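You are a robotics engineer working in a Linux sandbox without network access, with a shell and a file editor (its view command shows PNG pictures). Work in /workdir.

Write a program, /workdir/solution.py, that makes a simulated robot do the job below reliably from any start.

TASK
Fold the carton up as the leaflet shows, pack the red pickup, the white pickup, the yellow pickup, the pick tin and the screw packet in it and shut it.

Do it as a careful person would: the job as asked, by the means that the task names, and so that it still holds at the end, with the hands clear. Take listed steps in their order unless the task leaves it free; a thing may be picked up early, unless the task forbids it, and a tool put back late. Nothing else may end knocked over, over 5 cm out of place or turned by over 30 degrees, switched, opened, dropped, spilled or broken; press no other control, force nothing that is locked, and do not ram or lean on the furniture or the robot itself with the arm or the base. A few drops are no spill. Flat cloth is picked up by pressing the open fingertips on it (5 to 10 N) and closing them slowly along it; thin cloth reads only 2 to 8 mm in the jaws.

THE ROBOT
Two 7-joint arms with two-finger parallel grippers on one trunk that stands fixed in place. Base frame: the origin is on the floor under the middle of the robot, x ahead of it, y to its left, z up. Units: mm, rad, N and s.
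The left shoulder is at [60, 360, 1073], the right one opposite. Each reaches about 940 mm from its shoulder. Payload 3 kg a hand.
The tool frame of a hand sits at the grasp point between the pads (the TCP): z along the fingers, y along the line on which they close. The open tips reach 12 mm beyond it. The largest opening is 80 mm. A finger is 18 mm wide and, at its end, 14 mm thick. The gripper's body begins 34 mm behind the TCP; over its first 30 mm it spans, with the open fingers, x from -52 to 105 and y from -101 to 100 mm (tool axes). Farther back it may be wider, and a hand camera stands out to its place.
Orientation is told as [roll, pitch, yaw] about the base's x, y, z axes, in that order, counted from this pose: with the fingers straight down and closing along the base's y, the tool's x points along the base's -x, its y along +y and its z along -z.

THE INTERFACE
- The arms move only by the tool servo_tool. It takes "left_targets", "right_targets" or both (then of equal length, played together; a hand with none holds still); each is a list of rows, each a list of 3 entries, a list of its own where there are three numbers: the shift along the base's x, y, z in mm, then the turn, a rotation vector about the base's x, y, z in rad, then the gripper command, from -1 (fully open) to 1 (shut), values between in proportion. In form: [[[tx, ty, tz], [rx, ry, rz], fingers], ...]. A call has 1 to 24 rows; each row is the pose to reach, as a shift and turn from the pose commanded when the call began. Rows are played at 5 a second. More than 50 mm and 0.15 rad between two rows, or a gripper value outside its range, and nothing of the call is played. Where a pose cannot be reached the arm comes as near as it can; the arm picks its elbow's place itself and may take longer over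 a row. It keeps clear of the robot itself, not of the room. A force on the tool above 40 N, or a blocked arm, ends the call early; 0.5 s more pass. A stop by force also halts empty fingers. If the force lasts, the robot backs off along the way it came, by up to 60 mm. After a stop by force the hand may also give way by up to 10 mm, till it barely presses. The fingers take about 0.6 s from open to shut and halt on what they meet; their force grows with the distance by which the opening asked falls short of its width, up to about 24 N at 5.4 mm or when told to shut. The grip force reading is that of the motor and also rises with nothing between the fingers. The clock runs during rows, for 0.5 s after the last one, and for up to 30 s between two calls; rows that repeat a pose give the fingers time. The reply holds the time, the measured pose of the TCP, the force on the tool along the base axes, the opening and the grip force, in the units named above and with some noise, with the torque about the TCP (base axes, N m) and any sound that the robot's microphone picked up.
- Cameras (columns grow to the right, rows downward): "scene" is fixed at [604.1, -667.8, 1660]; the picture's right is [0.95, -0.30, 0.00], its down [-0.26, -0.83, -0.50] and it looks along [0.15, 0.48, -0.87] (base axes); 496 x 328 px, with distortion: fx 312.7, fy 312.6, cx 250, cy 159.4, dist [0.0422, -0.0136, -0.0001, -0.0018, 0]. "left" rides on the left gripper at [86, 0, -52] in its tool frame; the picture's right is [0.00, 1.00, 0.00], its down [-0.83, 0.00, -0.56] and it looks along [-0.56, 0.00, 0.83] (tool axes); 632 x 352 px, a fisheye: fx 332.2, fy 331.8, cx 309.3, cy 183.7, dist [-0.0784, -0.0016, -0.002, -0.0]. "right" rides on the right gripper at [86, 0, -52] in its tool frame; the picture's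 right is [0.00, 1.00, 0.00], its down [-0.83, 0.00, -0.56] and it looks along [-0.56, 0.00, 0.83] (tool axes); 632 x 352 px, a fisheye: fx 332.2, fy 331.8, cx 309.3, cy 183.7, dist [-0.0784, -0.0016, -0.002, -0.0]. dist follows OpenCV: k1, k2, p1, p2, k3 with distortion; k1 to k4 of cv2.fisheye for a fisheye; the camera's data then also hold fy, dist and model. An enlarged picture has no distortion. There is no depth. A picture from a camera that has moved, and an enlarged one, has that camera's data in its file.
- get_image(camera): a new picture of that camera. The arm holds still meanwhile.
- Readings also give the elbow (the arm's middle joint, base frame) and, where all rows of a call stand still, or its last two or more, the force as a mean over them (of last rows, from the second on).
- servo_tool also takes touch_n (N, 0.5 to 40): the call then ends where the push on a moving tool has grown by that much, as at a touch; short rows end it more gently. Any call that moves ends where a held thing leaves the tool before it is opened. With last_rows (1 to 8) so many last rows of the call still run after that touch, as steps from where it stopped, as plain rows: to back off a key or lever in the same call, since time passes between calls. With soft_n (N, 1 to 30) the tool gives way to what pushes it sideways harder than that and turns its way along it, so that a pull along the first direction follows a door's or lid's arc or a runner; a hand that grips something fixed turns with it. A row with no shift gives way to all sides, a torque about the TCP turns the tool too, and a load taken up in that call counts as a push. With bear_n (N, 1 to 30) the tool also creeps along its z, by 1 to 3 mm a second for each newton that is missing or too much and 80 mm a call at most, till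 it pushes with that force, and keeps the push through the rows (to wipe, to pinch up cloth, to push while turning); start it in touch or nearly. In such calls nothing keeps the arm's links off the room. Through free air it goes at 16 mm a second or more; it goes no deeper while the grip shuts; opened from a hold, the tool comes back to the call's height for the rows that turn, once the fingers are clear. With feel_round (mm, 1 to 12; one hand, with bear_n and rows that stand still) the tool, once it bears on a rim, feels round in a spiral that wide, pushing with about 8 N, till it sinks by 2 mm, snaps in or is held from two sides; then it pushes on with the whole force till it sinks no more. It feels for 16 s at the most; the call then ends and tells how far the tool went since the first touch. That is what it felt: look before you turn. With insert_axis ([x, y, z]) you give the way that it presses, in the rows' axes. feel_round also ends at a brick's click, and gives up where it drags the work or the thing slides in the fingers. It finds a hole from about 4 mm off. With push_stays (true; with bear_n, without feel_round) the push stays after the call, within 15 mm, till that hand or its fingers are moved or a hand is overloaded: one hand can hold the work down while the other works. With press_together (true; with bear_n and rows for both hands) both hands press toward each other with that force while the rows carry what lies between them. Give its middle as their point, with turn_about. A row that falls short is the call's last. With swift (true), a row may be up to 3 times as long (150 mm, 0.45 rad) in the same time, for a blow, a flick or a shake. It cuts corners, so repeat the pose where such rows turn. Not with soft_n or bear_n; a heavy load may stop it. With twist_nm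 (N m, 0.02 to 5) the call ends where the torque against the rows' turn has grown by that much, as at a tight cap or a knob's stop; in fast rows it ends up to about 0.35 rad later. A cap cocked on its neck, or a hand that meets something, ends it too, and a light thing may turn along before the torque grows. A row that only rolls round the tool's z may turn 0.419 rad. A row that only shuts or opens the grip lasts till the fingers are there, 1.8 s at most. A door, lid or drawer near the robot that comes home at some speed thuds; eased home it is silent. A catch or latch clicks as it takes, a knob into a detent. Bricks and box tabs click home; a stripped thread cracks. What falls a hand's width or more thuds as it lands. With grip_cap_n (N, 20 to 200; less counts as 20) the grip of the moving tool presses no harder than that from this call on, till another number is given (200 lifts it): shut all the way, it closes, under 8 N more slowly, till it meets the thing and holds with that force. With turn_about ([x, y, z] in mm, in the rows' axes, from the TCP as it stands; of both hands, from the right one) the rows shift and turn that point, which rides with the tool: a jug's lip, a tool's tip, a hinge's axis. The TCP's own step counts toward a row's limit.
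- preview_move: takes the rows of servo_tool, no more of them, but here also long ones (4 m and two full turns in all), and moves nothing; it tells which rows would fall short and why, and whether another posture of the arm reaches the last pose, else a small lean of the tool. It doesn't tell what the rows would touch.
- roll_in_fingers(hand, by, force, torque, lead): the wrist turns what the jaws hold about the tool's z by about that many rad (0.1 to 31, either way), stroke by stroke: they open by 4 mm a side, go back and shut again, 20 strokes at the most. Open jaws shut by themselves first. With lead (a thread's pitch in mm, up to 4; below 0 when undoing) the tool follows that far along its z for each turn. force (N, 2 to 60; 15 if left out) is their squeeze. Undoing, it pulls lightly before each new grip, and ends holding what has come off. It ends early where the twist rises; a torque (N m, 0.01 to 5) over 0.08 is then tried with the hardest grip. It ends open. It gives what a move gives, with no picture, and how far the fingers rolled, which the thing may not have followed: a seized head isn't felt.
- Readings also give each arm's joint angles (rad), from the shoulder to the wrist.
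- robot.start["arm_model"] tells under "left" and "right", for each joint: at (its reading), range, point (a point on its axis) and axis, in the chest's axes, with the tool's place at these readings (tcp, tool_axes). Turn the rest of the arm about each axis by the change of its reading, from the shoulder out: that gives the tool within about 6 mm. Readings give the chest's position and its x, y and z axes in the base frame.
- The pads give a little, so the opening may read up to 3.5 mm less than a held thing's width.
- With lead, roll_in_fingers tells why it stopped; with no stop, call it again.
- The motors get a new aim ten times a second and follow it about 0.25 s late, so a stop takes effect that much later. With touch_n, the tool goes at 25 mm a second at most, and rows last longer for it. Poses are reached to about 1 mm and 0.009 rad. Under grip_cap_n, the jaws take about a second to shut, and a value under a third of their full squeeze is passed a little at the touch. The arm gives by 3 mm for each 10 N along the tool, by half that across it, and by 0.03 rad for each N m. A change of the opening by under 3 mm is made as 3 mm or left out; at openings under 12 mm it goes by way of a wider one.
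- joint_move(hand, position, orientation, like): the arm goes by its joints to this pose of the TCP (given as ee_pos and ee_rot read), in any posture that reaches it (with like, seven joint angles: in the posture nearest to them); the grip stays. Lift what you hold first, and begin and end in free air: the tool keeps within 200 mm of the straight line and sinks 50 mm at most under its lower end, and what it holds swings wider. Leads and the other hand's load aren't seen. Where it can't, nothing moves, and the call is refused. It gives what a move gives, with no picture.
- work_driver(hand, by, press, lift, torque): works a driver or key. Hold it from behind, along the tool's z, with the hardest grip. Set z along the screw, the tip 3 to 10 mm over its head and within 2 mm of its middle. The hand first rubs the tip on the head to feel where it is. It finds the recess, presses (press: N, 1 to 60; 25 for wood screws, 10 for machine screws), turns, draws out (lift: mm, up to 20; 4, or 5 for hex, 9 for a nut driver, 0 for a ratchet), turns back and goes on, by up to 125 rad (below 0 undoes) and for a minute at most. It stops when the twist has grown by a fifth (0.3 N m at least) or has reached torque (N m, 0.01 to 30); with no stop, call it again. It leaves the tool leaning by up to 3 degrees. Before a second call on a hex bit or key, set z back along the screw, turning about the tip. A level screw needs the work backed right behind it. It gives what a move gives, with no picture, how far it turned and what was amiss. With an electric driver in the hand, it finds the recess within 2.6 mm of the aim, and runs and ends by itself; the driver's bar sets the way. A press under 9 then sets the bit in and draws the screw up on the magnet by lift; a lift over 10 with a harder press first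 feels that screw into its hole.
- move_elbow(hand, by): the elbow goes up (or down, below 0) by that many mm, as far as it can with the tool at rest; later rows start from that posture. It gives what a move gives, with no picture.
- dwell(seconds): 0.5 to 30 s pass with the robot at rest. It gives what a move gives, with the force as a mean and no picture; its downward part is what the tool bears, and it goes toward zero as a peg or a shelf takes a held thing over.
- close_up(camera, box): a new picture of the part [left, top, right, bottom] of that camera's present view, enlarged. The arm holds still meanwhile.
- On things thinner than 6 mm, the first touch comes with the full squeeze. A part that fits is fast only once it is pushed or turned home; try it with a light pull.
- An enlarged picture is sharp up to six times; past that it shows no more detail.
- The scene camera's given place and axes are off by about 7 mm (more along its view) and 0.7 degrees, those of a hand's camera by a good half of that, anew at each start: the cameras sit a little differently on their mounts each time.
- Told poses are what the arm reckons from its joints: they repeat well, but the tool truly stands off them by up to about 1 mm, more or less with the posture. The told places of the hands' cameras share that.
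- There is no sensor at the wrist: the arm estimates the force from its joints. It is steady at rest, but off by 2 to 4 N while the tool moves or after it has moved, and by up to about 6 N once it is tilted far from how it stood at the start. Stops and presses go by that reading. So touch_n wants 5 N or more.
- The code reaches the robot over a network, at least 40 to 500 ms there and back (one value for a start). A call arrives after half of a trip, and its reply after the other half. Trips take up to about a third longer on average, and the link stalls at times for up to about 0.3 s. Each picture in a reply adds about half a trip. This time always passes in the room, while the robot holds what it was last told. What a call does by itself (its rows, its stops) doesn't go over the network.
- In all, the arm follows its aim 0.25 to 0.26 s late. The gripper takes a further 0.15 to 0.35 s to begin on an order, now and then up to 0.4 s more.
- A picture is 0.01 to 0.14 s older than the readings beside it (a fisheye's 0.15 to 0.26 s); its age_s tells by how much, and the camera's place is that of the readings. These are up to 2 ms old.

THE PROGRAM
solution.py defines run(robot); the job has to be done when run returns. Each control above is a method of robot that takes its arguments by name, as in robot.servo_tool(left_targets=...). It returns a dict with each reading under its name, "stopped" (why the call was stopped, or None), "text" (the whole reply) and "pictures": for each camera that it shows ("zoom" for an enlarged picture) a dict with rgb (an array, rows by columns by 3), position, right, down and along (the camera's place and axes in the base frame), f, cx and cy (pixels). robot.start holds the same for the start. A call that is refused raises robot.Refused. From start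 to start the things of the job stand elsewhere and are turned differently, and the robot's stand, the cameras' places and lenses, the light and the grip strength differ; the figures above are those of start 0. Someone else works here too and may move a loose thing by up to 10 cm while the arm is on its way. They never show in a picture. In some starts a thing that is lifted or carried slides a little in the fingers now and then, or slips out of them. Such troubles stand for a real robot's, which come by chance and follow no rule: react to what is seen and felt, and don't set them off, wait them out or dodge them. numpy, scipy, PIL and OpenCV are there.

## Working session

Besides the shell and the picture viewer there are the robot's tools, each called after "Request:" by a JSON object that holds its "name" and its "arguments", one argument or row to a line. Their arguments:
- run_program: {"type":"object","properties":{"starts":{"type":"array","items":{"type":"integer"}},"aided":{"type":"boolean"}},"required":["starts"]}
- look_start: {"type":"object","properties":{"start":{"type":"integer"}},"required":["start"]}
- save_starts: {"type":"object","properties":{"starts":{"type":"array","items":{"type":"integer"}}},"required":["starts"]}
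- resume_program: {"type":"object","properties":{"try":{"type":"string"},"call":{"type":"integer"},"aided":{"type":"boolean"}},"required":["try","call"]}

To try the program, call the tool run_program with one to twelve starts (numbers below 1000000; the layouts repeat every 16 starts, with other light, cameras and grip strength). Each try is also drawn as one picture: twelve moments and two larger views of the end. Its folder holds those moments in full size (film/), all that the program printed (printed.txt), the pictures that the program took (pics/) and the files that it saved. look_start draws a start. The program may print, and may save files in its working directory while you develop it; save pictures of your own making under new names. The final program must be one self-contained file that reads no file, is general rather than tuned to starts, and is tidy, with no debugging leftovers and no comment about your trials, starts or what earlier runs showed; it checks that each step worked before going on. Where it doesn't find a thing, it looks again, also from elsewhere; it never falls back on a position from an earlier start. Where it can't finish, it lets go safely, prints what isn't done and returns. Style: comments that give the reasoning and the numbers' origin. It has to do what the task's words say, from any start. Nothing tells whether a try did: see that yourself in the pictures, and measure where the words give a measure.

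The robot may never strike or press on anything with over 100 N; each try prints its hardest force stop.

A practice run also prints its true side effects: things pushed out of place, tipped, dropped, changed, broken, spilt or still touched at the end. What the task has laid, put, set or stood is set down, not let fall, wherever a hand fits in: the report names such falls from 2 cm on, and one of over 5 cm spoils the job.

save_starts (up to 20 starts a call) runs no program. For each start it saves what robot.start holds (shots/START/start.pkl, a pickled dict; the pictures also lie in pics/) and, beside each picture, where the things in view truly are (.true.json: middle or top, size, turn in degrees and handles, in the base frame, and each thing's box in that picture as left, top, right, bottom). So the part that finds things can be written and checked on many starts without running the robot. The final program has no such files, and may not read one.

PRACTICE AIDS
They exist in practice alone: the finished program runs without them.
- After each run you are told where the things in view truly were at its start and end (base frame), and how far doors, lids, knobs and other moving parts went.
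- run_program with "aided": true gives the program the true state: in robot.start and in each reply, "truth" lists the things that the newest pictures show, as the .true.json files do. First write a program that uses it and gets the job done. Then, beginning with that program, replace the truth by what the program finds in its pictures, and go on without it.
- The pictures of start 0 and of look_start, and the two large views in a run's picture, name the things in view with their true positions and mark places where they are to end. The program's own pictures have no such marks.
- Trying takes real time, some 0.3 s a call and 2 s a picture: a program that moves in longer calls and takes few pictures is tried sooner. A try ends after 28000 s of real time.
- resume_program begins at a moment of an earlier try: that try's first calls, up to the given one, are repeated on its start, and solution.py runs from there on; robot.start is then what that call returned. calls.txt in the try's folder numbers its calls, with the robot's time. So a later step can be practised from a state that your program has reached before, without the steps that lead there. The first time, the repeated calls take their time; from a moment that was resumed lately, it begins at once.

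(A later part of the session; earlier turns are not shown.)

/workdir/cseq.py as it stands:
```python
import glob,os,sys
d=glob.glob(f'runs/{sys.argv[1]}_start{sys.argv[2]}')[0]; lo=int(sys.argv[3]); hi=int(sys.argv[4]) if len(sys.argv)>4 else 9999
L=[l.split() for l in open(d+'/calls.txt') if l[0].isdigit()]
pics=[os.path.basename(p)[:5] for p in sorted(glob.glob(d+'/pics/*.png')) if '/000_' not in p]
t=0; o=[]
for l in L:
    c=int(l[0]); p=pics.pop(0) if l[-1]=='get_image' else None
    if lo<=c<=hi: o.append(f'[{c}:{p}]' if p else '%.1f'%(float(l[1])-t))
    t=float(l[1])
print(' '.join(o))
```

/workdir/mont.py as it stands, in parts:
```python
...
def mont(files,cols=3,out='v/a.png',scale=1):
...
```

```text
truly, parts that move: carton right side turns from 90 (shut) to 0 (open) degrees: 0 at the start, 0 to 140.4 on the way, 89.5 at the end; carton right back ear turns from 90 (shut) to 0 (open) degrees: 0 at the start, -7.6 to 164 on the way, 89.5 at the end; carton right front ear turns from 90 (shut) to 0 (open) degrees: -0 at the start, -7.5 to 126 on the way, 89.6 at the end; carton back wall turns from 90 (shut) to 0 (open) degrees: -0 at the start, -0.8 to 90.7 on the way, 87.6 at the end; carton right lid wing turns from 90 (shut) to 0 (open) degrees: 0 at the start, 0 to 170.6 on the way, 97.1 at the end; carton front wall turns from 90 (shut) to 0 (open) degrees: -0 at the start, -1.4 to 93.6 on the way, 89.4 at the end; carton lid turns from 90 (shut) to 0 (open) degrees: 0 at the start, -3.2 to 94.1 on the way, 94.1 at the end; carton wall top turns from 90 (shut) to 0 (open) degrees: -0 at the start, -0.6 to 98.8 on the way, 88.3 at the end
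Trouble with rolling the front wall over: stopped in row 2 (left hand): the force on the tool passed its limit at 40 N.
The carton is folded, packed and shut.

start 109: the program ran to its end; ended at 1231 s after 546 calls; force stops 0; side effects: none; picture: runs/119_start109/film.png
truly, at the start (base frame, mm): carton middle [736.0, -213.0, 741.0], turned 170.0 degrees; red pickup middle [832.0, 117.0, 758.0], turned -81.0 degrees; carton inside top [736.0, -214.0, 743.0], turned 170.0 degrees; white pickup middle [775.0, 104.0, 758.0], turned -90.0 degrees; yellow pickup middle [717.0, 91.0, 758.0], turned -83.0 degrees; pick tin middle [640.0, 131.0, 757.0], turned -75.0 degrees; screw packet middle [647.0, 51.0, 757.0], turned -91.0 degrees; grey t-shirt middle [715.0, 356.0, 781.0], its own corners (two of the hem, then the upper outer ends) [[579.0, 400.0, 742.0], [715.0, 374.0, 741.0], [629.0, 279.0, 743.0], [645.0, 434.0, 741.0]], the middle of its top edge [854.0, 347.0, 749.0], 13% lying open; carton right back ear middle [608.0, -303.0, 741.0], turned to 0.0 degrees (shut 90.0, open 0.0); carton right side middle [627.0, -194.0, 741.0], turned to 0.0 degrees (shut 90.0, open 0.0); packing board middle [728.0, 98.0, 744.0], turned -85.0 degrees; carton right front ear middle [646.0, -83.0, 741.0], turned to -0.0 degrees (shut 90.0, open 0.0); carton right lid wing middle [599.0, -413.0, 741.0], turned to 0.0 degrees (shut 90.0, open 0.0); carton back wall middle [717.0, -322.0, 741.0], turned to -0.0 degrees (shut 90.0, open 0.0); carton lid middle [699.0, -427.0, 741.0], turned to 0.0 degrees (shut 90.0, open 0.0); carton front wall middle [755.0, -103.0, 741.0], turned to -0.0 degrees (shut 90.0, open 0.0)
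truly, at the end (base frame, mm): carton middle [626.0, -129.0, 741.0], turned -179.0 degrees; red pickup middle [584.0, -103.0, 752.0], turned -89.0 degrees; carton inside top [626.0, -130.0, 743.0], turned -179.0 degrees; white pickup middle [625.0, -101.0, 752.0], turned -89.0 degrees; yellow pickup middle [663.0, -103.0, 752.0], turned -90.0 degrees; pick tin middle [657.0, -177.0, 751.0], turned -36.0 degrees; screw packet middle [588.0, -177.0, 751.0], turned -90.0 degrees; grey t-shirt middle [715.0, 356.0, 781.0], its own corners (two of the hem, then the upper outer ends) [[579.0, 400.0, 742.0], [715.0, 374.0, 741.0], [629.0, 279.0, 743.0], [645.0, 434.0, 741.0]], the middle of its top edge [854.0, 347.0, 749.0], 13% lying open; carton wall top middle [625.0, -45.0, 791.0], turned to 89.3 degrees (shut 90.0, open 0.0); packing board middle [728.0, 98.0, 744.0], turned -85.0 degrees; carton front wall middle [625.0, -42.0, 766.0], turned to 89.4 degrees (shut 90.0, open 0.0); carton inner wall middle [625.0, -49.0, 766.0], turned to 89.9 degrees (shut 90.0, open 0.0); carton right side middle [540.0, -130.0, 766.0], turned to 90.0 degrees (shut 90.0, open 0.0); carton right lid wing middle [547.0, -134.0, 770.0], turned to 97.2 degrees (shut 90.0, open 0.0); carton lid middle [626.0, -136.0, 789.0], turned to 93.4 degrees (shut 90.0, open 0.0); carton right back ear middle [568.0, -213.0, 766.0], turned to 89.4 degrees (shut 90.0, open 0.0)
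truly, parts that move: carton right back ear turns from 90 (shut) to 0 (open) degrees: 0 at the start, -8.3 to 162.4 on the way, 89.4 at the end; carton right side turns from 90 (shut) to 0 (open) degrees: 0 at the start, 0 to 140.8 on the way, 90 at the end; carton right front ear turns from 90 (shut) to 0 (open) degrees: -0 at the start, -8.2 to 118.3 on the way, 89.6 at the end; carton right lid wing turns from 90 (shut) to 0 (open) degrees: 0 at the start, -1.4 to 170 on the way, 97.2 at the end; carton back wall turns from 90 (shut) to 0 (open) degrees: -0 at the start, -0.7 to 90.7 on the way, 87.5 at the end; carton lid turns from 90 (shut) to 0 (open) degrees: 0 at the start, -3 to 93.4 on the way, 93.4 at the end; carton front wall turns from 90 (shut) to 0 (open) degrees: -0 at the start, -0.2 to 93.4 on the way, 89.4 at the end; carton left side turns from 90 (shut) to 0 (open) degrees: 0 at the start, -0.1 to 143.7 on the way, 90.7 at the end
The carton is folded, packed and shut.

start 110: the program ran to its end; ended at 1064 s after 530 calls; force stops 0; side effects: none; picture: runs/119_start110/film.png
truly, at the start (base frame, mm): carton middle [752.0, -220.0, 741.0], turned -179.0 degrees; red pickup middle [594.0, 105.0, 758.0], turned 90.0 degrees; carton inside top [752.0, -221.0, 743.0], turned -179.0 degrees; white pickup middle [653.0, 109.0, 758.0], turned 81.0 degrees; yellow pickup middle [711.0, 113.0, 758.0], turned 88.0 degrees; pick tin middle [782.0, 62.0, 757.0], turned 96.0 degrees; screw packet middle [787.0, 142.0, 757.0], turned 80.0 degrees; carton right back ear middle [644.0, -333.0, 741.0], turned to 0.0 degrees (shut 90.0, open 0.0); carton right side middle [641.0, -223.0, 741.0], turned to 0.0 degrees (shut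 90.0, open 0.0); carton back wall middle [755.0, -331.0, 741.0], turned to -0.0 degrees (shut 90.0, open 0.0); carton right lid wing middle [657.0, -443.0, 741.0], turned to 0.0 degrees (shut 90.0, open 0.0); carton right front ear middle [638.0, -110.0, 741.0], turned to -0.0 degrees (shut 90.0, open 0.0); grey t-shirt middle [715.0, 356.0, 781.0], its own corners (two of the hem, then the upper outer ends) [[579.0, 400.0, 742.0], [715.0, 374.0, 741.0], [629.0, 279.0, 743.0], [645.0, 435.0, 741.0]], the middle of its top edge [854.0, 347.0, 749.0], 13% lying open; carton lid middle [758.0, -437.0, 741.0], turned to 0.0 degrees (shut 90.0, open 0.0); carton front wall middle [749.0, -108.0, 741.0], turned to -0.0 degrees (shut 90.0, open 0.0); packing board middle [700.0, 108.0, 744.0], turned 86.0 degrees
truly, at the end (base frame, mm): carton middle [631.0, -130.0, 741.0], turned -180.0 degrees; red pickup middle [585.0, -101.0, 752.0], turned 90.0 degrees; carton inside top [631.0, -131.0, 743.0], turned -180.0 degrees; white pickup middle [625.0, -100.0, 752.0], turned 90.0 degrees; yellow pickup middle [665.0, -101.0, 752.0], turned 90.0 degrees; pick tin middle [656.0, -177.0, 751.0], turned 136.0 degrees; screw packet middle [590.0, -172.0, 751.0], turned 90.0 degrees; packing board middle [700.0, 108.0, 744.0], turned 86.0 degrees; grey t-shirt middle [715.0, 356.0, 781.0], its own corners (two of the hem, then the upper outer ends) [[579.0, 400.0, 742.0], [715.0, 374.0, 741.0], [629.0, 279.0, 743.0], [645.0, 435.0, 741.0]], the middle of its top edge [854.0, 347.0, 749.0], 13% lying open; carton wall top middle [630.0, -46.0, 791.0], turned to 89.0 degrees (shut 90.0, open 0.0); carton right front ear middle [572.0, -47.0, 766.0], turned to 89.6 degrees (shut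 90.0, open 0.0); carton front wall middle [630.0, -43.0, 766.0], turned to 89.4 degrees (shut 90.0, open 0.0); carton inner wall middle [630.0, -50.0, 766.0], turned to 90.2 degrees (shut 90.0, open 0.0); carton right side middle [544.0, -130.0, 766.0], turned to 89.4 degrees (shut 90.0, open 0.0); carton right lid wing middle [551.0, -135.0, 770.0], turned to 96.8 degrees (shut 90.0, open 0.0); carton lid middle [631.0, -137.0, 789.0], turned to 93.8 degrees (shut 90.0, open 0.0)
truly, parts that move: carton right back ear turns from 90 (shut) to 0 (open) degrees: 0 at the start, -7.6 to 163.4 on the way, 89.5 at the end; carton right side turns from 90 (shut) to 0 (open) degrees: 0 at the start, 0 to 140.4 on the way, 89.4 at the end; carton back wall turns from 90 (shut) to 0 (open) degrees: -0 at the start, -0.5 to 90.6 on the way, 87.5 at the end; carton right lid wing turns from 90 (shut) to 0 (open) degrees: 0 at the start, -3.5 to 170.7 on the way, 96.8 at the end; carton right front ear turns from 90 (shut) to 0 (open) degrees: -0 at the start, -7.4 to 122 on the way, 89.6 at the end; carton lid turns from 90 (shut) to 0 (open) degrees: 0 at the start, -3 to 93.8 on the way, 93.8 at the end; carton front wall turns from 90 (shut) to 0 (open) degrees: -0 at the start, -0.7 to 93.7 on the way, 89.4 at the end; carton left side turns from 90 (shut) to 0 (open) degrees: 0 at the start, -0.1 to 144.2 on the way, 91 at the end
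The carton is folded, packed and shut.

start 111: the program ran to its end; ended at 1143 s after 533 calls; force stops 0; side effects: none; picture: runs/119_start111/film.png
truly, at the start (base frame, mm): carton middle [699.0, -320.0, 741.0], turned 163.0 degrees; red pickup middle [829.0, 22.0, 758.0], turned -86.0 degrees; carton inside top [699.0, -321.0, 743.0], turned 163.0 degrees; white pickup middle [771.0, 15.0, 758.0], turned -95.0 degrees; yellow pickup middle [713.0, 7.0, 758.0], turned -88.0 degrees; pick tin middle [640.0, 54.0, 757.0], turned -80.0 degrees; screw packet middle [639.0, -26.0, 757.0], turned -96.0 degrees; carton right back ear middle [560.0, -393.0, 741.0], turned to 0.0 degrees (shut 90.0, open 0.0); carton right lid wing middle [538.0, -501.0, 741.0], turned to 0.0 degrees (shut 90.0, open 0.0); carton back wall middle [666.0, -426.0, 741.0], turned to -0.0 degrees (shut 90.0, open 0.0); carton right side middle [593.0, -287.0, 741.0], turned to 0.0 degrees (shut 90.0, open 0.0); carton lid middle [635.0, -527.0, 741.0], turned to -0.0 degrees (shut 90.0, open 0.0); carton lid flap middle [605.0, -624.0, 741.0], turned to 0.0 degrees (shut 90.0, open 0.0); carton left back ear middle [773.0, -458.0, 741.0], turned to 0.0 degrees (shut 90.0, open 0.0); carton left lid wing middle [731.0, -560.0, 741.0], turned to 0.0 degrees (shut 90.0, open 0.0); carton right front ear middle [626.0, -179.0, 741.0], turned to -0.0 degrees (shut 90.0, open 0.0)
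truly, at the end (base frame, mm): carton middle [623.0, -174.0, 741.0], turned 179.0 degrees; red pickup middle [582.0, -144.0, 752.0], turned -90.0 degrees; carton inside top [623.0, -175.0, 743.0], turned 179.0 degrees; white pickup middle [622.0, -143.0, 752.0], turned -90.0 degrees; yellow pickup middle [663.0, -144.0, 752.0], turned -91.0 degrees; pick tin middle [651.0, -219.0, 751.0], turned -41.0 degrees; screw packet middle [584.0, -214.0, 751.0], turned -94.0 degrees; grey t-shirt middle [715.0, 306.0, 781.0], its own corners (two of the hem, then the upper outer ends) [[579.0, 350.0, 742.0], [715.0, 324.0, 741.0], [629.0, 229.0, 743.0], [645.0, 384.0, 741.0]], the middle of its top edge [854.0, 297.0, 749.0], 13% lying open; carton wall top middle [625.0, -90.0, 791.0], turned to 89.3 degrees (shut 90.0, open 0.0); packing board middle [724.0, 13.0, 744.0], turned -90.0 degrees; carton front wall middle [625.0, -87.0, 766.0], turned to 89.4 degrees (shut 90.0, open 0.0); carton right back ear middle [563.0, -256.0, 766.0], turned to 89.5 degrees (shut 90.0, open 0.0); carton inner wall middle [625.0, -94.0, 766.0], turned to 89.9 degrees (shut 90.0, open 0.0); carton back wall middle [622.0, -261.0, 766.0], turned to 87.5 degrees (shut 90.0, open 0.0); carton left back ear middle [681.0, -258.0, 765.0], turned to 89.5 degrees (shut 90.0, open 0.0)
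truly, parts that move: carton right back ear turns from 90 (shut) to 0 (open) degrees: 0 at the start, -9.2 to 162.5 on the way, 89.5 at the end; carton right lid wing turns from 90 (shut) to 0 (open) degrees: 0 at the start, -0.9 to 170.5 on the way, 97.5 at the end; carton back wall turns from 90 (shut) to 0 (open) degrees: -0 at the start, -0.3 to 90.7 on the way, 87.5 at the end; carton right side turns from 90 (shut) to 0 (open) degrees: 0 at the start, 0 to 141.3 on the way, 90.8 at the end; carton lid turns from 90 (shut) to 0 (open) degrees: -0 at the start, -3 to 93.2 on the way, 93.2 at the end; carton lid flap turns from 90 (shut) to 0 (open) degrees: 0 at the start, -2.9 to 114.6 on the way, 86.5 at the end; carton left back ear turns from 90 (shut) to 0 (open) degrees: 0 at the start, -16 to 163.5 on the way, 89.5 at the end; carton left lid wing turns from 90 (shut) to 0 (open) degrees: 0 at the start, -0.9 to 170.4 on the way, 97.5 at the end
The carton is folded, packed and shut.

start 112: the program ran to its end; ended at 1232 s after 582 calls; force stops 0; side effects: none; picture: runs/119_start112/film.png
truly, at the start (base frame, mm): carton middle [710.0, -218.0, 741.0], turned -169.0 degrees; red pickup middle [886.0, 119.0, 758.0], turned -84.0 degrees; carton inside top [711.0, -220.0, 743.0], turned -169.0 degrees; white pickup middle [829.0, 109.0, 758.0], turned -93.0 degrees; yellow pickup middle [771.0, 100.0, 758.0], turned -86.0 degrees; pick tin middle [696.0, 144.0, 757.0], turned -78.0 degrees; screw packet middle [698.0, 64.0, 757.0], turned -94.0 degrees; carton right side middle [601.0, -239.0, 741.0], turned to 0.0 degrees (shut 90.0, open 0.0); carton right front ear middle [580.0, -128.0, 741.0], turned to -0.0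 degrees (shut 90.0, open 0.0); carton right back ear middle [622.0, -348.0, 741.0], turned to 0.0 degrees (shut 90.0, open 0.0); carton front wall middle [690.0, -109.0, 741.0], turned to -0.0 degrees (shut 90.0, open 0.0); carton back wall middle [731.0, -328.0, 741.0], turned to -0.0 degrees (shut 90.0, open 0.0); grey t-shirt middle [715.0, 356.0, 781.0], its own corners (two of the hem, then the upper outer ends) [[579.0, 400.0, 742.0], [715.0, 374.0, 741.0], [629.0, 279.0, 743.0], [645.0, 434.0, 741.0]], the middle of its top edge [854.0, 347.0, 749.0], 13% lying open; carton wall top middle [685.0, -82.0, 741.0], turned to -0.0 degrees (shut 90.0, open 0.0); carton left side middle [820.0, -198.0, 741.0], turned to 0.0 degrees (shut 90.0, open 0.0); carton inner wall middle [680.0, -55.0, 741.0], turned to -0.0 degrees (shut 90.0, open 0.0)
truly, at the end (base frame, mm): carton middle [625.0, -129.0, 741.0], turned -180.0 degrees; red pickup middle [583.0, -103.0, 752.0], turned -90.0 degrees; carton inside top [625.0, -131.0, 743.0], turned -180.0 degrees; white pickup middle [623.0, -100.0, 752.0], turned -90.0 degrees; yellow pickup middle [663.0, -101.0, 752.0], turned -90.0 degrees; pick tin middle [654.0, -176.0, 751.0], turned -41.0 degrees; screw packet middle [585.0, -174.0, 751.0], turned -91.0 degrees; grey t-shirt middle [715.0, 356.0, 781.0], its own corners (two of the hem, then the upper outer ends) [[579.0, 400.0, 742.0], [715.0, 374.0, 741.0], [629.0, 279.0, 743.0], [645.0, 434.0, 741.0]], the middle of its top edge [854.0, 347.0, 749.0], 13% lying open; carton wall top middle [624.0, -46.0, 791.0], turned to 90.1 degrees (shut 90.0, open 0.0); carton front wall middle [624.0, -43.0, 766.0], turned to 89.4 degrees (shut 90.0, open 0.0); carton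 inner wall middle [624.0, -50.0, 766.0], turned to 89.1 degrees (shut 90.0, open 0.0); packing board middle [782.0, 106.0, 744.0], turned -88.0 degrees; carton right side middle [538.0, -130.0, 766.0], turned to 89.6 degrees (shut 90.0, open 0.0); carton right lid wing middle [545.0, -134.0, 771.0], turned to 97.3 degrees (shut 90.0, open 0.0); carton lid middle [625.0, -137.0, 789.0], turned to 93.2 degrees (shut 90.0, open 0.0); carton right back ear middle [566.0, -213.0, 766.0], turned to 89.4 degrees (shut 90.0, open 0.0)
truly, parts that move: carton right side turns from 90 (shut) to 0 (open) degrees: 0 at the start, 0 to 138.5 on the way, 89.6 at the end; carton right front ear turns from 90 (shut) to 0 (open) degrees: -0 at the start, -4.7 to 121.3 on the way, 89.6 at the end; carton right back ear turns from 90 (shut) to 0 (open) degrees: 0 at the start, -4.9 to 164.1 on the way, 89.4 at the end; carton front wall turns from 90 (shut) to 0 (open) degrees: -0 at the start, -1.5 to 94 on the way, 89.4 at the end; carton back wall turns from 90 (shut) to 0 (open) degrees: -0 at the start, -0.4 to 90.7 on the way, 87.5 at the end; carton wall top turns from 90 (shut) to 0 (open) degrees: -0 at the start, -0.6 to 97.9 on the way, 90.1 at the end; carton left side turns from 90 (shut) to 0 (open) degrees: 0 at the start, -0.1 to 144.3 on the way, 90.5 at the end; carton inner wall turns from 90 (shut) to 0 (open) degrees: -0 at the start, -0 to 110.2 on the way, 89.1 at the end
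Trouble with packing the pick tin: it is not in the fingers.
The carton is folded, packed and shut.

start 113: the program ran to its end; ended at 1317 s after 671 calls; force stops 1, the hardest at 40 N; side effects: px white was dropped, not set down; white pickup was let fall 7 cm into its place; picture: runs/119_start113/film.png
truly, at the start (base frame, mm): carton middle [738.0, -274.0, 741.0], turned 164.0 degrees; red pickup middle [874.0, 105.0, 758.0], turned -84.0 degrees; carton inside top [738.0, -276.0, 743.0], turned 164.0 degrees; white pickup middle [816.0, 95.0, 758.0], turned -93.0 degrees; yellow pickup middle [759.0, 86.0, 758.0], turned -86.0 degrees; pick tin middle [683.0, 130.0, 757.0], turned -78.0 degrees; screw packet middle [686.0, 50.0, 757.0], turned -94.0 degrees; grey t-shirt middle [765.0, 306.0, 781.0], its own corners (two of the hem, then the upper outer ends) [[629.0, 350.0, 742.0], [765.0, 324.0, 741.0], [679.0, 229.0, 743.0], [695.0, 384.0, 741.0]], the middle of its top edge [904.0, 297.0, 749.0], 13% lying open; packing board middle [769.0, 92.0, 744.0], turned -88.0 degrees; carton right side middle [631.0, -244.0, 741.0], turned to 0.0 degrees (shut 90.0, open 0.0); carton right back ear middle [601.0, -350.0, 741.0], turned to 0.0 degrees (shut 90.0, open 0.0); carton right front ear middle [663.0, -136.0, 741.0], turned to -0.0 degrees (shut 90.0, open 0.0); carton back wall middle [708.0, -381.0, 741.0], turned to -0.0 degrees (shut 90.0, open 0.0); carton front wall middle [769.0, -167.0, 741.0], turned to -0.0 degrees (shut 90.0, open 0.0); carton wall top middle [777.0, -141.0, 741.0], turned to -0.0 degrees (shut 90.0, open 0.0); carton inner wall middle [784.0, -114.0, 741.0], turned to -0.0 degrees (shut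 90.0, open 0.0)
truly, at the end (base frame, mm): carton middle [681.0, -130.0, 741.0], turned 180.0 degrees; red pickup middle [640.0, -99.0, 752.0], turned -90.0 degrees; carton inside top [681.0, -132.0, 743.0], turned 180.0 degrees; white pickup middle [691.0, -99.0, 752.0], turned -90.0 degrees; yellow pickup middle [720.0, -99.0, 752.0], turned -90.0 degrees; pick tin middle [709.0, -173.0, 751.0], turned -39.0 degrees; screw packet middle [643.0, -173.0, 751.0], turned -92.0 degrees; grey t-shirt middle [765.0, 306.0, 781.0], its own corners (two of the hem, then the upper outer ends) [[629.0, 350.0, 742.0], [765.0, 324.0, 741.0], [679.0, 229.0, 743.0], [695.0, 384.0, 741.0]], the middle of its top edge [904.0, 297.0, 749.0], 13% lying open; carton wall top middle [681.0, -46.0, 791.0], turned to 87.0 degrees (shut 90.0, open 0.0); carton front wall middle [681.0, -43.0, 766.0], turned to 89.4 degrees (shut 90.0, open 0.0); packing board middle [769.0, 92.0, 744.0], turned -88.0 degrees; carton inner wall middle [681.0, -50.0, 767.0], turned to 92.2 degrees (shut 90.0, open 0.0); carton lid flap middle [681.0, -55.0, 767.0], turned to 86.2 degrees (shut 90.0, open 0.0); carton right side middle [595.0, -130.0, 766.0], turned to 91.0 degrees (shut 90.0, open 0.0); carton right lid wing middle [601.0, -134.0, 770.0], turned to 96.9 degrees (shut 90.0, open 0.0); carton lid middle [681.0, -137.0, 789.0], turned to 93.5 degrees (shut 90.0, open 0.0)
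truly, parts that move: carton right side turns from 90 (shut) to 0 (open) degrees: 0 at the start, 0 to 142.2 on the way, 91 at the end; carton right back ear turns from 90 (shut) to 0 (open) degrees: 0 at the start, -9.8 to 164.3 on the way, 89.5 at the end; carton right front ear turns from 90 (shut) to 0 (open) degrees: -0 at the start, -9.7 to 120.2 on the way, 89.6 at the end; carton back wall turns from 90 (shut) to 0 (open) degrees: -0 at the start, -1.5 to 90.7 on the way, 87.5 at the end; carton front wall turns from 90 (shut) to 0 (open) degrees: -0 at the start, -0.3 to 93.5 on the way, 89.4 at the end; carton wall top turns from 90 (shut) to 0 (open) degrees: -0 at the start, -0.5 to 97.2 on the way, 87 at the end; carton inner wall turns from 90 (shut) to 0 (open) degrees: -0 at the start, -0 to 110.6 on the way, 92.2 at the end; carton left side turns from 90 (shut) to 0 (open) degrees: 0 at the start, -0.1 to 143.3 on the way, 90.8 at the end
Trouble with folding a side up: stopped in row 23 (right hand): the force on the tool passed its limit at 40 N.
Trouble with packing the white pickup: it slipped out of the fingers.
Trouble with packing the white pickup: it slipped out of the fingers.
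The white pickup went into the tray and is nowhere else, but cannot be made out in there.
The white pickup went into the tray and is nowhere else, but cannot be made out in there.
The carton is folded, packed and shut.

start 114: the program ran to its end; ended at 1109 s after 551 calls; force stops 0; side effects: none; picture: runs/119_start114/film.png
truly, at the start (base frame, mm): carton middle [692.0, -174.0, 741.0], turned -158.0 degrees; red pickup middle [610.0, 201.0, 758.0], turned 90.0 degrees; carton inside top [692.0, -175.0, 743.0], turned -158.0 degrees; white pickup middle [668.0, 205.0, 758.0], turned 81.0 degrees; yellow pickup middle [727.0, 209.0, 758.0], turned 88.0 degrees; pick tin middle [797.0, 158.0, 757.0], turned 96.0 degrees; screw packet middle [803.0, 238.0, 757.0], turned 80.0 degrees; grey t-shirt middle [715.0, 456.0, 781.0], its own corners (two of the hem, then the upper outer ends) [[579.0, 500.0, 742.0], [715.0, 474.0, 741.0], [629.0, 379.0, 743.0], [645.0, 534.0, 741.0]], the middle of its top edge [854.0, 447.0, 749.0], 13% lying open; packing board middle [715.0, 204.0, 744.0], turned 86.0 degrees; carton right front ear middle [546.0, -111.0, 741.0], turned to -0.0 degrees (shut 90.0, open 0.0); carton right side middle [589.0, -215.0, 741.0], turned to 0.0 degrees (shut 90.0, open 0.0); carton front wall middle [650.0, -71.0, 741.0], turned to -0.0 degrees (shut 90.0, open 0.0); carton wall top middle [639.0, -45.0, 741.0], turned to -0.0 degrees (shut 90.0, open 0.0); carton inner wall middle [629.0, -19.0, 741.0], turned to -0.0 degrees (shut 90.0, open 0.0); carton right back ear middle [630.0, -318.0, 741.0], turned to 0.0 degrees (shut 90.0, open 0.0); carton back wall middle [733.0, -277.0, 741.0], turned to -0.0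 degrees (shut 90.0, open 0.0)
truly, at the end (base frame, mm): carton middle [626.0, -129.0, 741.0], turned 180.0 degrees; red pickup middle [581.0, -101.0, 752.0], turned 90.0 degrees; carton inside top [626.0, -131.0, 743.0], turned 180.0 degrees; white pickup middle [622.0, -99.0, 752.0], turned 90.0 degrees; yellow pickup middle [660.0, -103.0, 752.0], turned 89.0 degrees; pick tin middle [653.0, -177.0, 751.0], turned 136.0 degrees; screw packet middle [586.0, -172.0, 751.0], turned 90.0 degrees; packing board middle [715.0, 204.0, 744.0], turned 86.0 degrees; carton wall top middle [627.0, -46.0, 790.0], turned to 90.6 degrees (shut 90.0, open 0.0); carton right front ear middle [569.0, -45.0, 766.0], turned to 89.6 degrees (shut 90.0, open 0.0); carton front wall middle [627.0, -42.0, 766.0], turned to 89.4 degrees (shut 90.0, open 0.0); carton inner wall middle [627.0, -49.0, 766.0], turned to 88.5 degrees (shut 90.0, open 0.0); grey t-shirt middle [715.0, 456.0, 781.0], its own corners (two of the hem, then the upper outer ends) [[579.0, 500.0, 742.0], [715.0, 474.0, 741.0], [629.0, 379.0, 743.0], [645.0, 534.0, 741.0]], the middle of its top edge [854.0, 447.0, 749.0], 13% lying open; carton right side middle [540.0, -129.0, 766.0], turned to 89.6 degrees (shut 90.0, open 0.0); carton right lid wing middle [547.0, -133.0, 770.0], turned to 97.2 degrees (shut 90.0, open 0.0); carton lid middle [626.0, -136.0, 789.0], turned to 93.7 degrees (shut 90.0, open 0.0)
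truly, parts that move: carton right front ear turns from 90 (shut) to 0 (open) degrees: -0 at the start, -4.5 to 126.5 on the way, 89.6 at the end; carton right side turns from 90 (shut) to 0 (open) degrees: 0 at the start, 0 to 138.3 on the way, 89.6 at the end; carton front wall turns from 90 (shut) to 0 (open) degrees: -0 at the start, -0.3 to 93.7 on the way, 89.4 at the end; carton wall top turns from 90 (shut) to 0 (open) degrees: -0 at the start, -0.6 to 98.5 on the way, 90.6 at the end; carton inner wall turns from 90 (shut) to 0 (open) degrees: -0 at the start, -0 to 108.4 on the way, 88.5 at the end; carton right back ear turns from 90 (shut) to 0 (open) degrees: 0 at the start, -4.6 to 164 on the way, 89.4 at the end; carton back wall turns from 90 (shut) to 0 (open) degrees: -0 at the start, -0.4 to 90.7 on the way, 87.5 at the end; carton left back ear turns from 90 (shut) to 0 (open) degrees: 0 at the start, -17.5 to 163.1 on the way, 89.5 at the end
Trouble with packing the screw packet: it is not in the fingers.
The carton is folded, packed and shut.

start 121: the program ran to its end; ended at 1109 s after 541 calls; force stops 0; side effects: none; picture: runs/119_start121/film.png
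truly, at the start (base frame, mm): carton middle [722.0, -211.0, 741.0], turned -162.0 degrees; red pickup middle [820.0, 116.0, 758.0], turned -74.0 degrees; carton inside top [722.0, -212.0, 743.0], turned -162.0 degrees; white pickup middle [765.0, 96.0, 758.0], turned -83.0 degrees; yellow pickup middle [710.0, 77.0, 758.0], turned -76.0 degrees; pick tin middle [628.0, 107.0, 757.0], turned -68.0 degrees; screw packet middle [644.0, 28.0, 757.0], turned -84.0 degrees; carton right side middle [616.0, -246.0, 741.0], turned to 0.0 degrees (shut 90.0, open 0.0); carton right front ear middle [581.0, -139.0, 741.0], turned to -0.0 degrees (shut 90.0, open 0.0); carton right back ear middle [651.0, -351.0, 741.0], turned to 0.0 degrees (shut 90.0, open 0.0); carton front wall middle [687.0, -105.0, 741.0], turned to -0.0 degrees (shut 90.0, open 0.0); grey t-shirt middle [715.0, 356.0, 781.0], its own corners (two of the hem, then the upper outer ends) [[579.0, 400.0, 742.0], [715.0, 374.0, 741.0], [629.0, 279.0, 743.0], [645.0, 434.0, 741.0]], the middle of its top edge [854.0, 347.0, 749.0], 13% lying open; carton back wall middle [757.0, -317.0, 741.0], turned to -0.0 degrees (shut 90.0, open 0.0); carton wall top middle [678.0, -79.0, 741.0], turned to -0.0 degrees (shut 90.0, open 0.0); carton inner wall middle [669.0, -53.0, 741.0], turned to -0.0 degrees (shut 90.0, open 0.0); carton right lid wing middle [695.0, -452.0, 741.0], turned to 0.0 degrees (shut 90.0, open 0.0)
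truly, at the end (base frame, mm): carton middle [627.0, -127.0, 741.0], turned -180.0 degrees; red pickup middle [584.0, -98.0, 752.0], turned -90.0 degrees; carton inside top [627.0, -128.0, 743.0], turned -180.0 degrees; white pickup middle [625.0, -96.0, 752.0], turned -90.0 degrees; yellow pickup middle [664.0, -97.0, 752.0], turned -89.0 degrees; pick tin middle [655.0, -173.0, 751.0], turned -28.0 degrees; screw packet middle [588.0, -169.0, 751.0], turned -88.0 degrees; grey t-shirt middle [715.0, 356.0, 781.0], its own corners (two of the hem, then the upper outer ends) [[579.0, 400.0, 742.0], [715.0, 374.0, 741.0], [629.0, 279.0, 743.0], [645.0, 434.0, 741.0]], the middle of its top edge [854.0, 347.0, 749.0], 13% lying open; carton wall top middle [626.0, -43.0, 791.0], turned to 90.2 degrees (shut 90.0, open 0.0); packing board middle [720.0, 85.0, 744.0], turned -78.0 degrees; carton front wall middle [626.0, -40.0, 766.0], turned to 89.4 degrees (shut 90.0, open 0.0); carton inner wall middle [626.0, -47.0, 766.0], turned to 89.0 degrees (shut 90.0, open 0.0); carton right side middle [540.0, -127.0, 766.0], turned to 90.4 degrees (shut 90.0, open 0.0); carton right lid wing middle [547.0, -131.0, 769.0], turned to 97.6 degrees (shut 90.0, open 0.0); carton lid middle [627.0, -134.0, 788.0], turned to 93.9 degrees (shut 90.0, open 0.0); carton right back ear middle [568.0, -210.0, 766.0], turned to 89.5 degrees (shut 90.0, open 0.0)
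truly, parts that move: carton right side turns from 90 (shut) to 0 (open) degrees: 0 at the start, 0 to 141.2 on the way, 90.4 at the end; carton right front ear turns from 90 (shut) to 0 (open) degrees: -0 at the start, -8.8 to 127.8 on the way, 89.6 at the end; carton right back ear turns from 90 (shut) to 0 (open) degrees: 0 at the start, -8.9 to 164.1 on the way, 89.5 at the end; carton front wall turns from 90 (shut) to 0 (open) degrees: -0 at the start, -0.4 to 94 on the way, 89.4 at the end; carton back wall turns from 90 (shut) to 0 (open) degrees: -0 at the start, -0.9 to 90.7 on the way, 87.6 at the end; carton wall top turns from 90 (shut) to 0 (open) degrees: -0 at the start, -0.5 to 98.7 on the way, 90.2 at the end; carton inner wall turns from 90 (shut) to 0 (open) degrees: -0 at the start, -0 to 107 on the way, 89 at the end; carton right lid wing turns from 90 (shut) to 0 (open) degrees: 0 at the start, -0.7 to 171.3 on the way, 97.6 at the end
The carton is folded, packed and shut.

start 122: the program ran to its end; ended at 1292 s after 570 calls; force stops 0; side effects: none; picture: runs/119_start122/film.png
truly, at the start (base frame, mm): carton middle [724.0, -227.0, 741.0], turned 170.0 degrees; red pickup middle [694.0, 89.0, 758.0], turned 105.0 degrees; carton inside top [724.0, -229.0, 743.0], turned 170.0 degrees; white pickup middle [749.0, 108.0, 758.0], turned 96.0 degrees; yellow pickup middle [805.0, 127.0, 758.0], turned 103.0 degrees; pick tin middle [886.0, 95.0, 757.0], turned 111.0 degrees; screw packet middle [871.0, 174.0, 757.0], turned 95.0 degrees; carton right back ear middle [595.0, -316.0, 741.0], turned to 0.0 degrees (shut 90.0, open 0.0); carton right side middle [615.0, -207.0, 741.0], turned to 0.0 degrees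 (shut 90.0, open 0.0); grey t-shirt middle [715.0, 356.0, 781.0], its own corners (two of the hem, then the upper outer ends) [[579.0, 400.0, 742.0], [715.0, 374.0, 741.0], [629.0, 279.0, 743.0], [645.0, 435.0, 741.0]], the middle of its top edge [854.0, 347.0, 749.0], 13% lying open; carton right lid wing middle [585.0, -426.0, 741.0], turned to 0.0 degrees (shut 90.0, open 0.0); carton right front ear middle [635.0, -96.0, 741.0], turned to -0.0 degrees (shut 90.0, open 0.0); carton back wall middle [704.0, -337.0, 741.0], turned to -0.0 degrees (shut 90.0, open 0.0); carton lid middle [685.0, -441.0, 741.0], turned to 0.0 degrees (shut 90.0, open 0.0); carton front wall middle [744.0, -118.0, 741.0], turned to -0.0 degrees (shut 90.0, open 0.0); carton wall top middle [749.0, -90.0, 741.0], turned to -0.0 degrees (shut 90.0, open 0.0)
truly, at the end (base frame, mm): carton middle [628.0, -129.0, 741.0], turned -180.0 degrees; red pickup middle [584.0, -101.0, 752.0], turned 90.0 degrees; carton inside top [628.0, -130.0, 743.0], turned -180.0 degrees; white pickup middle [624.0, -99.0, 752.0], turned 90.0 degrees; yellow pickup middle [664.0, -101.0, 752.0], turned 90.0 degrees; pick tin middle [657.0, -175.0, 751.0], turned 151.0 degrees; screw packet middle [589.0, -171.0, 751.0], turned 90.0 degrees; grey t-shirt middle [715.0, 356.0, 781.0], its own corners (two of the hem, then the upper outer ends) [[579.0, 400.0, 742.0], [715.0, 374.0, 741.0], [629.0, 279.0, 743.0], [645.0, 435.0, 741.0]], the middle of its top edge [854.0, 347.0, 749.0], 13% lying open; carton wall top middle [628.0, -45.0, 791.0], turned to 88.4 degrees (shut 90.0, open 0.0); carton front wall middle [628.0, -42.0, 766.0], turned to 89.4 degrees (shut 90.0, open 0.0); carton inner wall middle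 [628.0, -49.0, 767.0], turned to 90.8 degrees (shut 90.0, open 0.0); carton lid flap middle [628.0, -54.0, 768.0], turned to 86.3 degrees (shut 90.0, open 0.0); packing board middle [795.0, 119.0, 744.0], turned 101.0 degrees; carton right side middle [541.0, -129.0, 766.0], turned to 89.4 degrees (shut 90.0, open 0.0); carton right lid wing middle [549.0, -133.0, 770.0], turned to 97.2 degrees (shut 90.0, open 0.0); carton lid middle [628.0, -136.0, 789.0], turned to 93.5 degrees (shut 90.0, open 0.0)
truly, parts that move: carton right back ear turns from 90 (shut) to 0 (open) degrees: 0 at the start, -7.3 to 162.2 on the way, 89.4 at the end; carton right side turns from 90 (shut) to 0 (open) degrees: 0 at the start, 0 to 140.2 on the way, 89.4 at the end; carton right lid wing turns from 90 (shut) to 0 (open) degrees: 0 at the start, -0.2 to 170.2 on the way, 97.2 at the end; carton right front ear turns from 90 (shut) to 0 (open) degrees: -0 at the start, -7.2 to 126.3 on the way, 89.6 at the end; carton back wall turns from 90 (shut) to 0 (open) degrees: -0 at the start, -0.3 to 90.6 on the way, 87.5 at the end; carton lid turns from 90 (shut) to 0 (open) degrees: 0 at the start, -3.2 to 93.5 on the way, 93.5 at the end; carton front wall turns from 90 (shut) to 0 (open) degrees: -0 at the start, -0.9 to 94.2 on the way, 89.4 at the end; carton wall top turns from 90 (shut) to 0 (open) degrees: -0 at the start, -0.5 to 98.7 on the way, 88.4 at the end
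The carton is folded, packed and shut.

start 123: the program ran to its end; ended at 1176 s after 537 calls; force stops 0; side effects: none; picture: runs/119_start123/film.png
truly, at the start (base frame, mm): carton middle [758.0, -253.0, 741.0], turned 165.0 degrees; red pickup middle [610.0, 125.0, 758.0], turned 77.0 degrees; carton inside top [758.0, -254.0, 743.0], turned 165.0 degrees; white pickup middle [668.0, 116.0, 758.0], turned 68.0 degrees; yellow pickup middle [725.0, 106.0, 758.0], turned 75.0 degrees; pick tin middle [782.0, 41.0, 757.0], turned 83.0 degrees; screw packet middle [806.0, 117.0, 757.0], turned 67.0 degrees; carton right side middle [650.0, -225.0, 741.0], turned to 0.0 degrees (shut 90.0, open 0.0); carton right back ear middle [623.0, -332.0, 741.0], turned to 0.0 degrees (shut 90.0, open 0.0); grey t-shirt middle [715.0, 356.0, 781.0], its own corners (two of the hem, then the upper outer ends) [[579.0, 400.0, 742.0], [715.0, 374.0, 741.0], [629.0, 279.0, 743.0], [645.0, 435.0, 741.0]], the middle of its top edge [854.0, 347.0, 749.0], 13% lying open; carton right front ear middle [679.0, -116.0, 741.0], turned to -0.0 degrees (shut 90.0, open 0.0); carton right lid wing middle [605.0, -441.0, 741.0], turned to 0.0 degrees (shut 90.0, open 0.0); carton back wall middle [730.0, -360.0, 741.0], turned to -0.0 degrees (shut 90.0, open 0.0); packing board middle [713.0, 104.0, 744.0], turned 73.0 degrees; carton front wall middle [786.0, -145.0, 741.0], turned to -0.0 degrees (shut 90.0, open 0.0); carton lid middle [703.0, -463.0, 741.0], turned to 0.0 degrees (shut 90.0, open 0.0)
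truly, at the end (base frame, mm): carton middle [628.0, -129.0, 741.0], turned 180.0 degrees; red pickup middle [586.0, -102.0, 752.0], turned 89.0 degrees; carton inside top [628.0, -131.0, 743.0], turned 180.0 degrees; white pickup middle [624.0, -99.0, 752.0], turned 90.0 degrees; yellow pickup middle [664.0, -101.0, 752.0], turned 90.0 degrees; pick tin middle [656.0, -175.0, 751.0], turned 123.0 degrees; screw packet middle [588.0, -172.0, 751.0], turned 90.0 degrees; grey t-shirt middle [715.0, 356.0, 781.0], its own corners (two of the hem, then the upper outer ends) [[579.0, 400.0, 742.0], [715.0, 374.0, 741.0], [629.0, 279.0, 743.0], [645.0, 435.0, 741.0]], the middle of its top edge [854.0, 347.0, 749.0], 13% lying open; packing board middle [713.0, 104.0, 744.0], turned 73.0 degrees; carton wall top middle [628.0, -45.0, 790.0], turned to 91.3 degrees (shut 90.0, open 0.0); carton front wall middle [628.0, -42.0, 766.0], turned to 89.4 degrees (shut 90.0, open 0.0); carton inner wall middle [628.0, -49.0, 766.0], turned to 87.9 degrees (shut 90.0, open 0.0); carton lid flap middle [628.0, -54.0, 767.0], turned to 86.2 degrees (shut 90.0, open 0.0); carton right side middle [541.0, -129.0, 766.0], turned to 89.6 degrees (shut 90.0, open 0.0); carton right lid wing middle [548.0, -133.0, 770.0], turned to 97.1 degrees (shut 90.0, open 0.0); carton lid middle [628.0, -136.0, 789.0], turned to 93.5 degrees (shut 90.0, open 0.0)
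truly, parts that move: carton right side turns from 90 (shut) to 0 (open) degrees: 0 at the start, 0 to 138.8 on the way, 89.6 at the end; carton right back ear turns from 90 (shut) to 0 (open) degrees: 0 at the start, -5.2 to 164 on the way, 89.4 at the end; carton right front ear turns from 90 (shut) to 0 (open) degrees: -0 at the start, -5.1 to 126.6 on the way, 89.6 at the end; carton right lid wing turns from 90 (shut) to 0 (open) degrees: 0 at the start, 0 to 170.1 on the way, 97.1 at the end; carton back wall turns from 90 (shut) to 0 (open) degrees: -0 at the start, -0.4 to 90.7 on the way, 87.5 at the end; carton front wall turns from 90 (shut) to 0 (open) degrees: -0 at the start, -1.2 to 94.3 on the way, 89.4 at the end; carton lid turns from 90 (shut) to 0 (open) degrees: 0 at the start, -3 to 93.5 on the way, 93.5 at the end; carton wall top turns from 90 (shut) to 0 (open) degrees: -0 at the start, -0.5 to 98.7 on the way, 91.3 at the end
The carton is folded, packed and shut.
```

```bash
cd /workdir && python3 cseq.py 119 113 410 680; cat runs/119_start113/printed.txt; cat src/d_hands.py | sed -n 1,400p | grep -n "lost_at" -B12 -A12 | head -120
```

```text
1.1 [411:462_l] 2.3 4.0 2.8 0.9 1.2 1.0 [418:470_r] 2.6 2.2 5.2 2.8 1.0 1.1 1.0 [426:478_r] 1.3 2.1 1.0 [430:482_l] 1.3 1.0 [433:485_r] 2.4 1.0 [436:488_l] 2.4 3.8 2.7 1.0 1.2 1.0 [443:496_r] 2.7 2.7 4.7 2.9 1.0 1.2 0.9 [451:504_r] 1.7 3.2 0.9 [455:508_l] 1.2 1.0 [458:511_r] 2.8 1.0 [461:514_l] 5.0 3.2 2.0 1.5 1.0 1.2 1.0 [469:522_r] 1.4 4.7 1.0 [473:527_l] 1.1 [475:529_l] 2.5 4.0 3.1 0.9 1.2 1.0 [482:536_r] 3.1 1.5 3.8 2.9 2.6 1.0 1.2 0.9 [491:545_r] 1.3 3.4 1.0 [495:549_l] 2.6 0.9 [498:552_l] 2.3 3.9 2.8 1.0 1.1 1.0 [505:559_r] 1.7 2.3 0.8 2.9 2.6 1.0 1.1 1.0 [514:569_r] 1.3 3.3 1.0 [518:573_l] 2.5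 0.9 [521:576_l] 2.1 1.0 [524:579_l] 2.4 1.0 [527:582_l] 2.1 1.0 [530:585_l] 2.4 0.9 [533:588_l] 2.1 1.1 [536:591_l] 2.2 1.0 [539:594_l] 1.3 1.0 [542:597_r] 2.0 1.0 [545:600_l] 5.4 3.5 4.0 1.6 1.0 1.2 0.9 [553:609_r] 1.3 5.2 0.9 [557:613_l] 1.1 [559:615_l] 2.6 4.2 2.8 1.0 1.2 1.0 [566:622_r] 3.4 2.3 5.0 2.8 0.9 1.2 1.0 [574:630_r] 1.2 2.2 1.0 [578:634_l] 1.3 1.0 [581:637_r] 1.7 1.0 [584:640_l] 1.3 0.9 [587:643_r] 2.4 0.9 [590:646_l] 1.3 1.0 [593:650_r] 1.6 1.0 [596:653_l] 1.2 1.0 [599:656_r] 3.1 1.0 [602:659_l] 2.3 1.0 [605:662_l] 2.2 1.0 [608:665_l] 2.5 1.0 [611:668_l] 2.1 1.0 [614:671_l] 2.5 0.9 [617:674_l] 2.1 1.0 [620:677_l] 2.4 1.0 [623:680_l] 1.3 1.0 [626:683_r] 2.4 1.0 [629:686_l] 1.3 1.0 [632:689_r] 1.9 1.0 [635:692_l] 6.0 3.0 1.1 0.8 2.4 1.2 0.9 [643:700_r] 5.2 3.3 1.0 [647:705_r] 7.0 3.1 1.2 1.0 4.8 5.5 1.6 5.4 1.8 1.1 1.2 2.9 1.0 1.2 4.4 2.9 2.8 3.2 3.2 2.6 2.4 1.0 [670:729_r] 7.6
Trouble with folding a side up: stopped in row 23 (right hand): the force on the tool passed its limit at 40 N.
Trouble with packing the white pickup: it slipped out of the fingers.
Trouble with packing the white pickup: it slipped out of the fingers.
The white pickup went into the tray and is nowhere else, but cannot be made out in there.
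The white pickup went into the tray and is nowhere else, but cannot be made out in there.
The carton is folded, packed and shut.
60-def to(tcp=None, axes=None, opening=None, mm=45, deg=8, wait=0):
61-    """One leg of a move: its end (None: as before), how far a row may go (5 rows a second), a pause after it."""
62-    return tcp, axes, opening, mm, deg, wait
63-
64-
65-class Hands:
66-    """Moves the hands to absolute poses, and keeps the poses last commanded, from which rows are counted."""
67-
68-    def __init__(self, robot):
69-        self.robot = robot
70-        self.reading = robot.start
71-        self.clicks = 0
72:        self.lost_at = None     # where a held thing last left the fingers
73-        self.unsure = set()     # a stop makes the pose of that moment the commanded one, and that pose isn't told
74-        self.tcp, self.axes, self.opening = {}, {}, {}
75-        for hand in (LEFT, RIGHT):
76-            self.tcp[hand], self.axes[hand] = self.measured(hand)
77-            self.opening[hand] = self.width(hand)
78-
79-    def measured(self, hand):
80-        return (vec(*self.reading[hand + '_ee_pos']),
81-                Rotation.from_euler('xyz', self.reading[hand + '_ee_rot']).as_matrix() @ DOWN_AXES)
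82-
83-    def width(self, hand):
84-        return self.reading[hand + '_grip_width']
--
133-            if stop:
134-                self.unsure = {LEFT, RIGHT}
135-            if 'as was asked' in stop:      # touches are made straight down, and the aim stays on that line
136-                for hand in paths:
137-                    self.tcp[hand] = vec(*self.tcp[hand][:2], self.measured(hand)[0][2])
138-                return True
139-            if stop or 'out of reach' in self.reading['text']:
140-                for hand in (LEFT, RIGHT):
141-                    if hand in paths or hand in stop:
142-                        self.tcp[hand], self.axes[hand] = self.measured(hand)
143-                if 'left the tool' not in stop:
144-                    raise Blocked(re.split(r' \(the readings|;', stop)[0] or 'a pose was out of reach')
145:                self.lost_at = self.tcp[LEFT]
146-                # Card that springs away under a finger is told in the same words as a slip, so go on from here;
147-                # whoever holds something checks the opening afterward.
148-                rows = self.rows({h: [to(*(rows or part[-1:])[0][h], mm=3, deg=3)] for h in paths}) + rows[1:]
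149-        return False
150-
151-    def travel(self, hand, tcp, axes, opening, over):
152-        """Go to a pose through free air: up to the height `over`, across, and down."""
153-        start, end = yaw_and_lean(hand, self.axes[hand]), yaw_and_lean(hand, axes)
154-        first, last = (vec(p[0], p[1], max(p[2], over)) for p in (self.tcp[hand], tcp))
155-        parts = 1 + int(abs(end[0] - start[0]) // 90)       # so that the wrist turns the way that it can
156-        across = [to(first + (last - first) * k / parts, pointing(*(start + (end - start) * k / parts)), opening)
157-                  for k in range(1, parts + 1)]
```

```bash
cd /workdir && python3 - <<'E'
from mont import mont
P='runs/119_start113/pics/'
mont([P+f for f in ('529_left.png','545_right.png','549_left.png','552_left.png','569_right.png','573_left.png','579_left.png','653_left.png')],cols=2,scale=1)
E
sed -n '480,520p' runs/119_start113/calls.txt | cut -c1-260; sed -n 84,150p src/d_hands.py
```

```text
480 1018.0 s servo_tool
481 1019.0 s servo_tool
482 1019.0 s get_image
483 1022.1 s servo_tool
484 1023.6 s servo_tool
485 1027.4 s servo_tool
486 1030.3 s servo_tool
487 1032.9 s servo_tool
488 1033.9 s servo_tool
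489 1035.1 s servo_tool
490 1036.0 s servo_tool
491 1036.1 s get_image
492 1037.4 s servo_tool
493 1040.8 s servo_tool
494 1041.8 s servo_tool
495 1041.8 s get_image
496 1044.4 s servo_tool
497 1045.3 s servo_tool
498 1045.4 s get_image
499 1047.7 s servo_tool
500 1051.6 s servo_tool
501 1054.4 s servo_tool
502 1055.4 s servo_tool
503 1056.5 s servo_tool
504 1057.5 s servo_tool
505 1057.6 s get_image
506 1059.3 s servo_tool
507 1061.6 s servo_tool
508 1062.4 s servo_tool
509 1065.3 s servo_tool
510 1067.9 s servo_tool
511 1068.9 s servo_tool
512 1070.0 s servo_tool
513 1071.0 s servo_tool
514 1071.1 s get_image
515 1072.4 s servo_tool
516 1075.7 s servo_tool
517 1076.7 s servo_tool
518 1076.8 s get_image
519 1079.3 s servo_tool
520 1080.2 s servo_tool
        return self.reading[hand + '_grip_width']

    def force(self, hand):
        return vec(*self.reading[hand + '_contact_force'])

    def lag(self, hand):
        """How far the hand is held off its aim; a finer sign of contact than the force estimate."""
        return self.measured(hand)[0] - self.tcp[hand]

    def go(self, hand, *legs, **options):
        return self.together({hand: legs}, **options)

    def rows(self, paths):
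        """Cut the legs of the hands' paths, which run side by side, into rows."""
        rows = [{hand: (self.tcp[hand], self.axes[hand], self.opening[hand]) for hand in paths}]
        for legs in zip(*paths.values()):
            count, pause, spans = 1, 0, {}
            for hand, (tcp, axes, opening, mm, deg, wait) in zip(paths, legs):
                tcp0, axes0, opening0 = rows[-1][hand]
                shift = np.zeros(3) if tcp is None else tcp - tcp0
                twist = np.zeros(3) if axes is None else np.degrees(between(axes0, axes))
                spans[hand] = tcp0, shift, axes0, twist, opening0 if opening is None else opening
                count = max(count, math.ceil(max(np.linalg.norm(shift) / mm, np.linalg.norm(twist) / deg) - 1e-6))
                pause = max(pause, round(wait * 5))
            rows += [{hand: (tcp + shift * share, turn(twist * share) @ axes, opening)
                      for hand, (tcp, shift, axes, twist, opening) in spans.items()}
                     for share in [(k + 1) / count for k in range(count)] + [1] * pause]
        return rows[1:]

    def together(self, paths, **options):
        """Play the paths. Returns True if they were ended by a touch that was asked for."""
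        rows = self.rows(paths)
        while rows:
            # A row's turn is a rotation vector from the call's start, so a call must stay well under half a turn.
            part = [row for row in rows[:24]
                    if all(np.linalg.norm(between(self.axes[h], row[h][1])) < 2.6 for h in paths)]
            targets = {h + '_targets': [[list(row[h][0] - self.tcp[h]), list(between(self.axes[h], row[h][1])),
                                         float(np.clip(1 - row[h][2] / 40, -1, 1))] for row in part] for h in paths}
            try:
                self.reading = self.robot.servo_tool(**targets, **options)
            except self.robot.Refused as refusal:
                raise Blocked(f'a move was refused: {refusal}')
            self.clicks += str(self.reading.get('heard', '')).count('click')
            stop = self.reading['stopped'] or ''
            at = re.search(r'in row (\d+)', stop)
            done = min(int(at.group(1)), len(part)) if at else len(part)
            for hand in paths:
                self.tcp[hand], self.axes[hand], self.opening[hand] = part[done - 1][hand]
            rows = rows[done:]
            if stop:
                self.unsure = {LEFT, RIGHT}
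            if 'as was asked' in stop:      # touches are made straight down, and the aim stays on that line
                for hand in paths:
                    self.tcp[hand] = vec(*self.tcp[hand][:2], self.measured(hand)[0][2])
                return True
            if stop or 'out of reach' in self.reading['text']:
                for hand in (LEFT, RIGHT):
                    if hand in paths or hand in stop:
                        self.tcp[hand], self.axes[hand] = self.measured(hand)
                if 'left the tool' not in stop:
                    raise Blocked(re.split(r' \(the readings|;', stop)[0] or 'a pose was out of reach')
                self.lost_at = self.tcp[LEFT]
                # Card that springs away under a finger is told in the same words as a slip, so go on from here;
                # whoever holds something checks the opening afterward.
                rows = self.rows({h: [to(*(rows or part[-1:])[0][h], mm=3, deg=3)] for h in paths}) + rows[1:]
        return False
```

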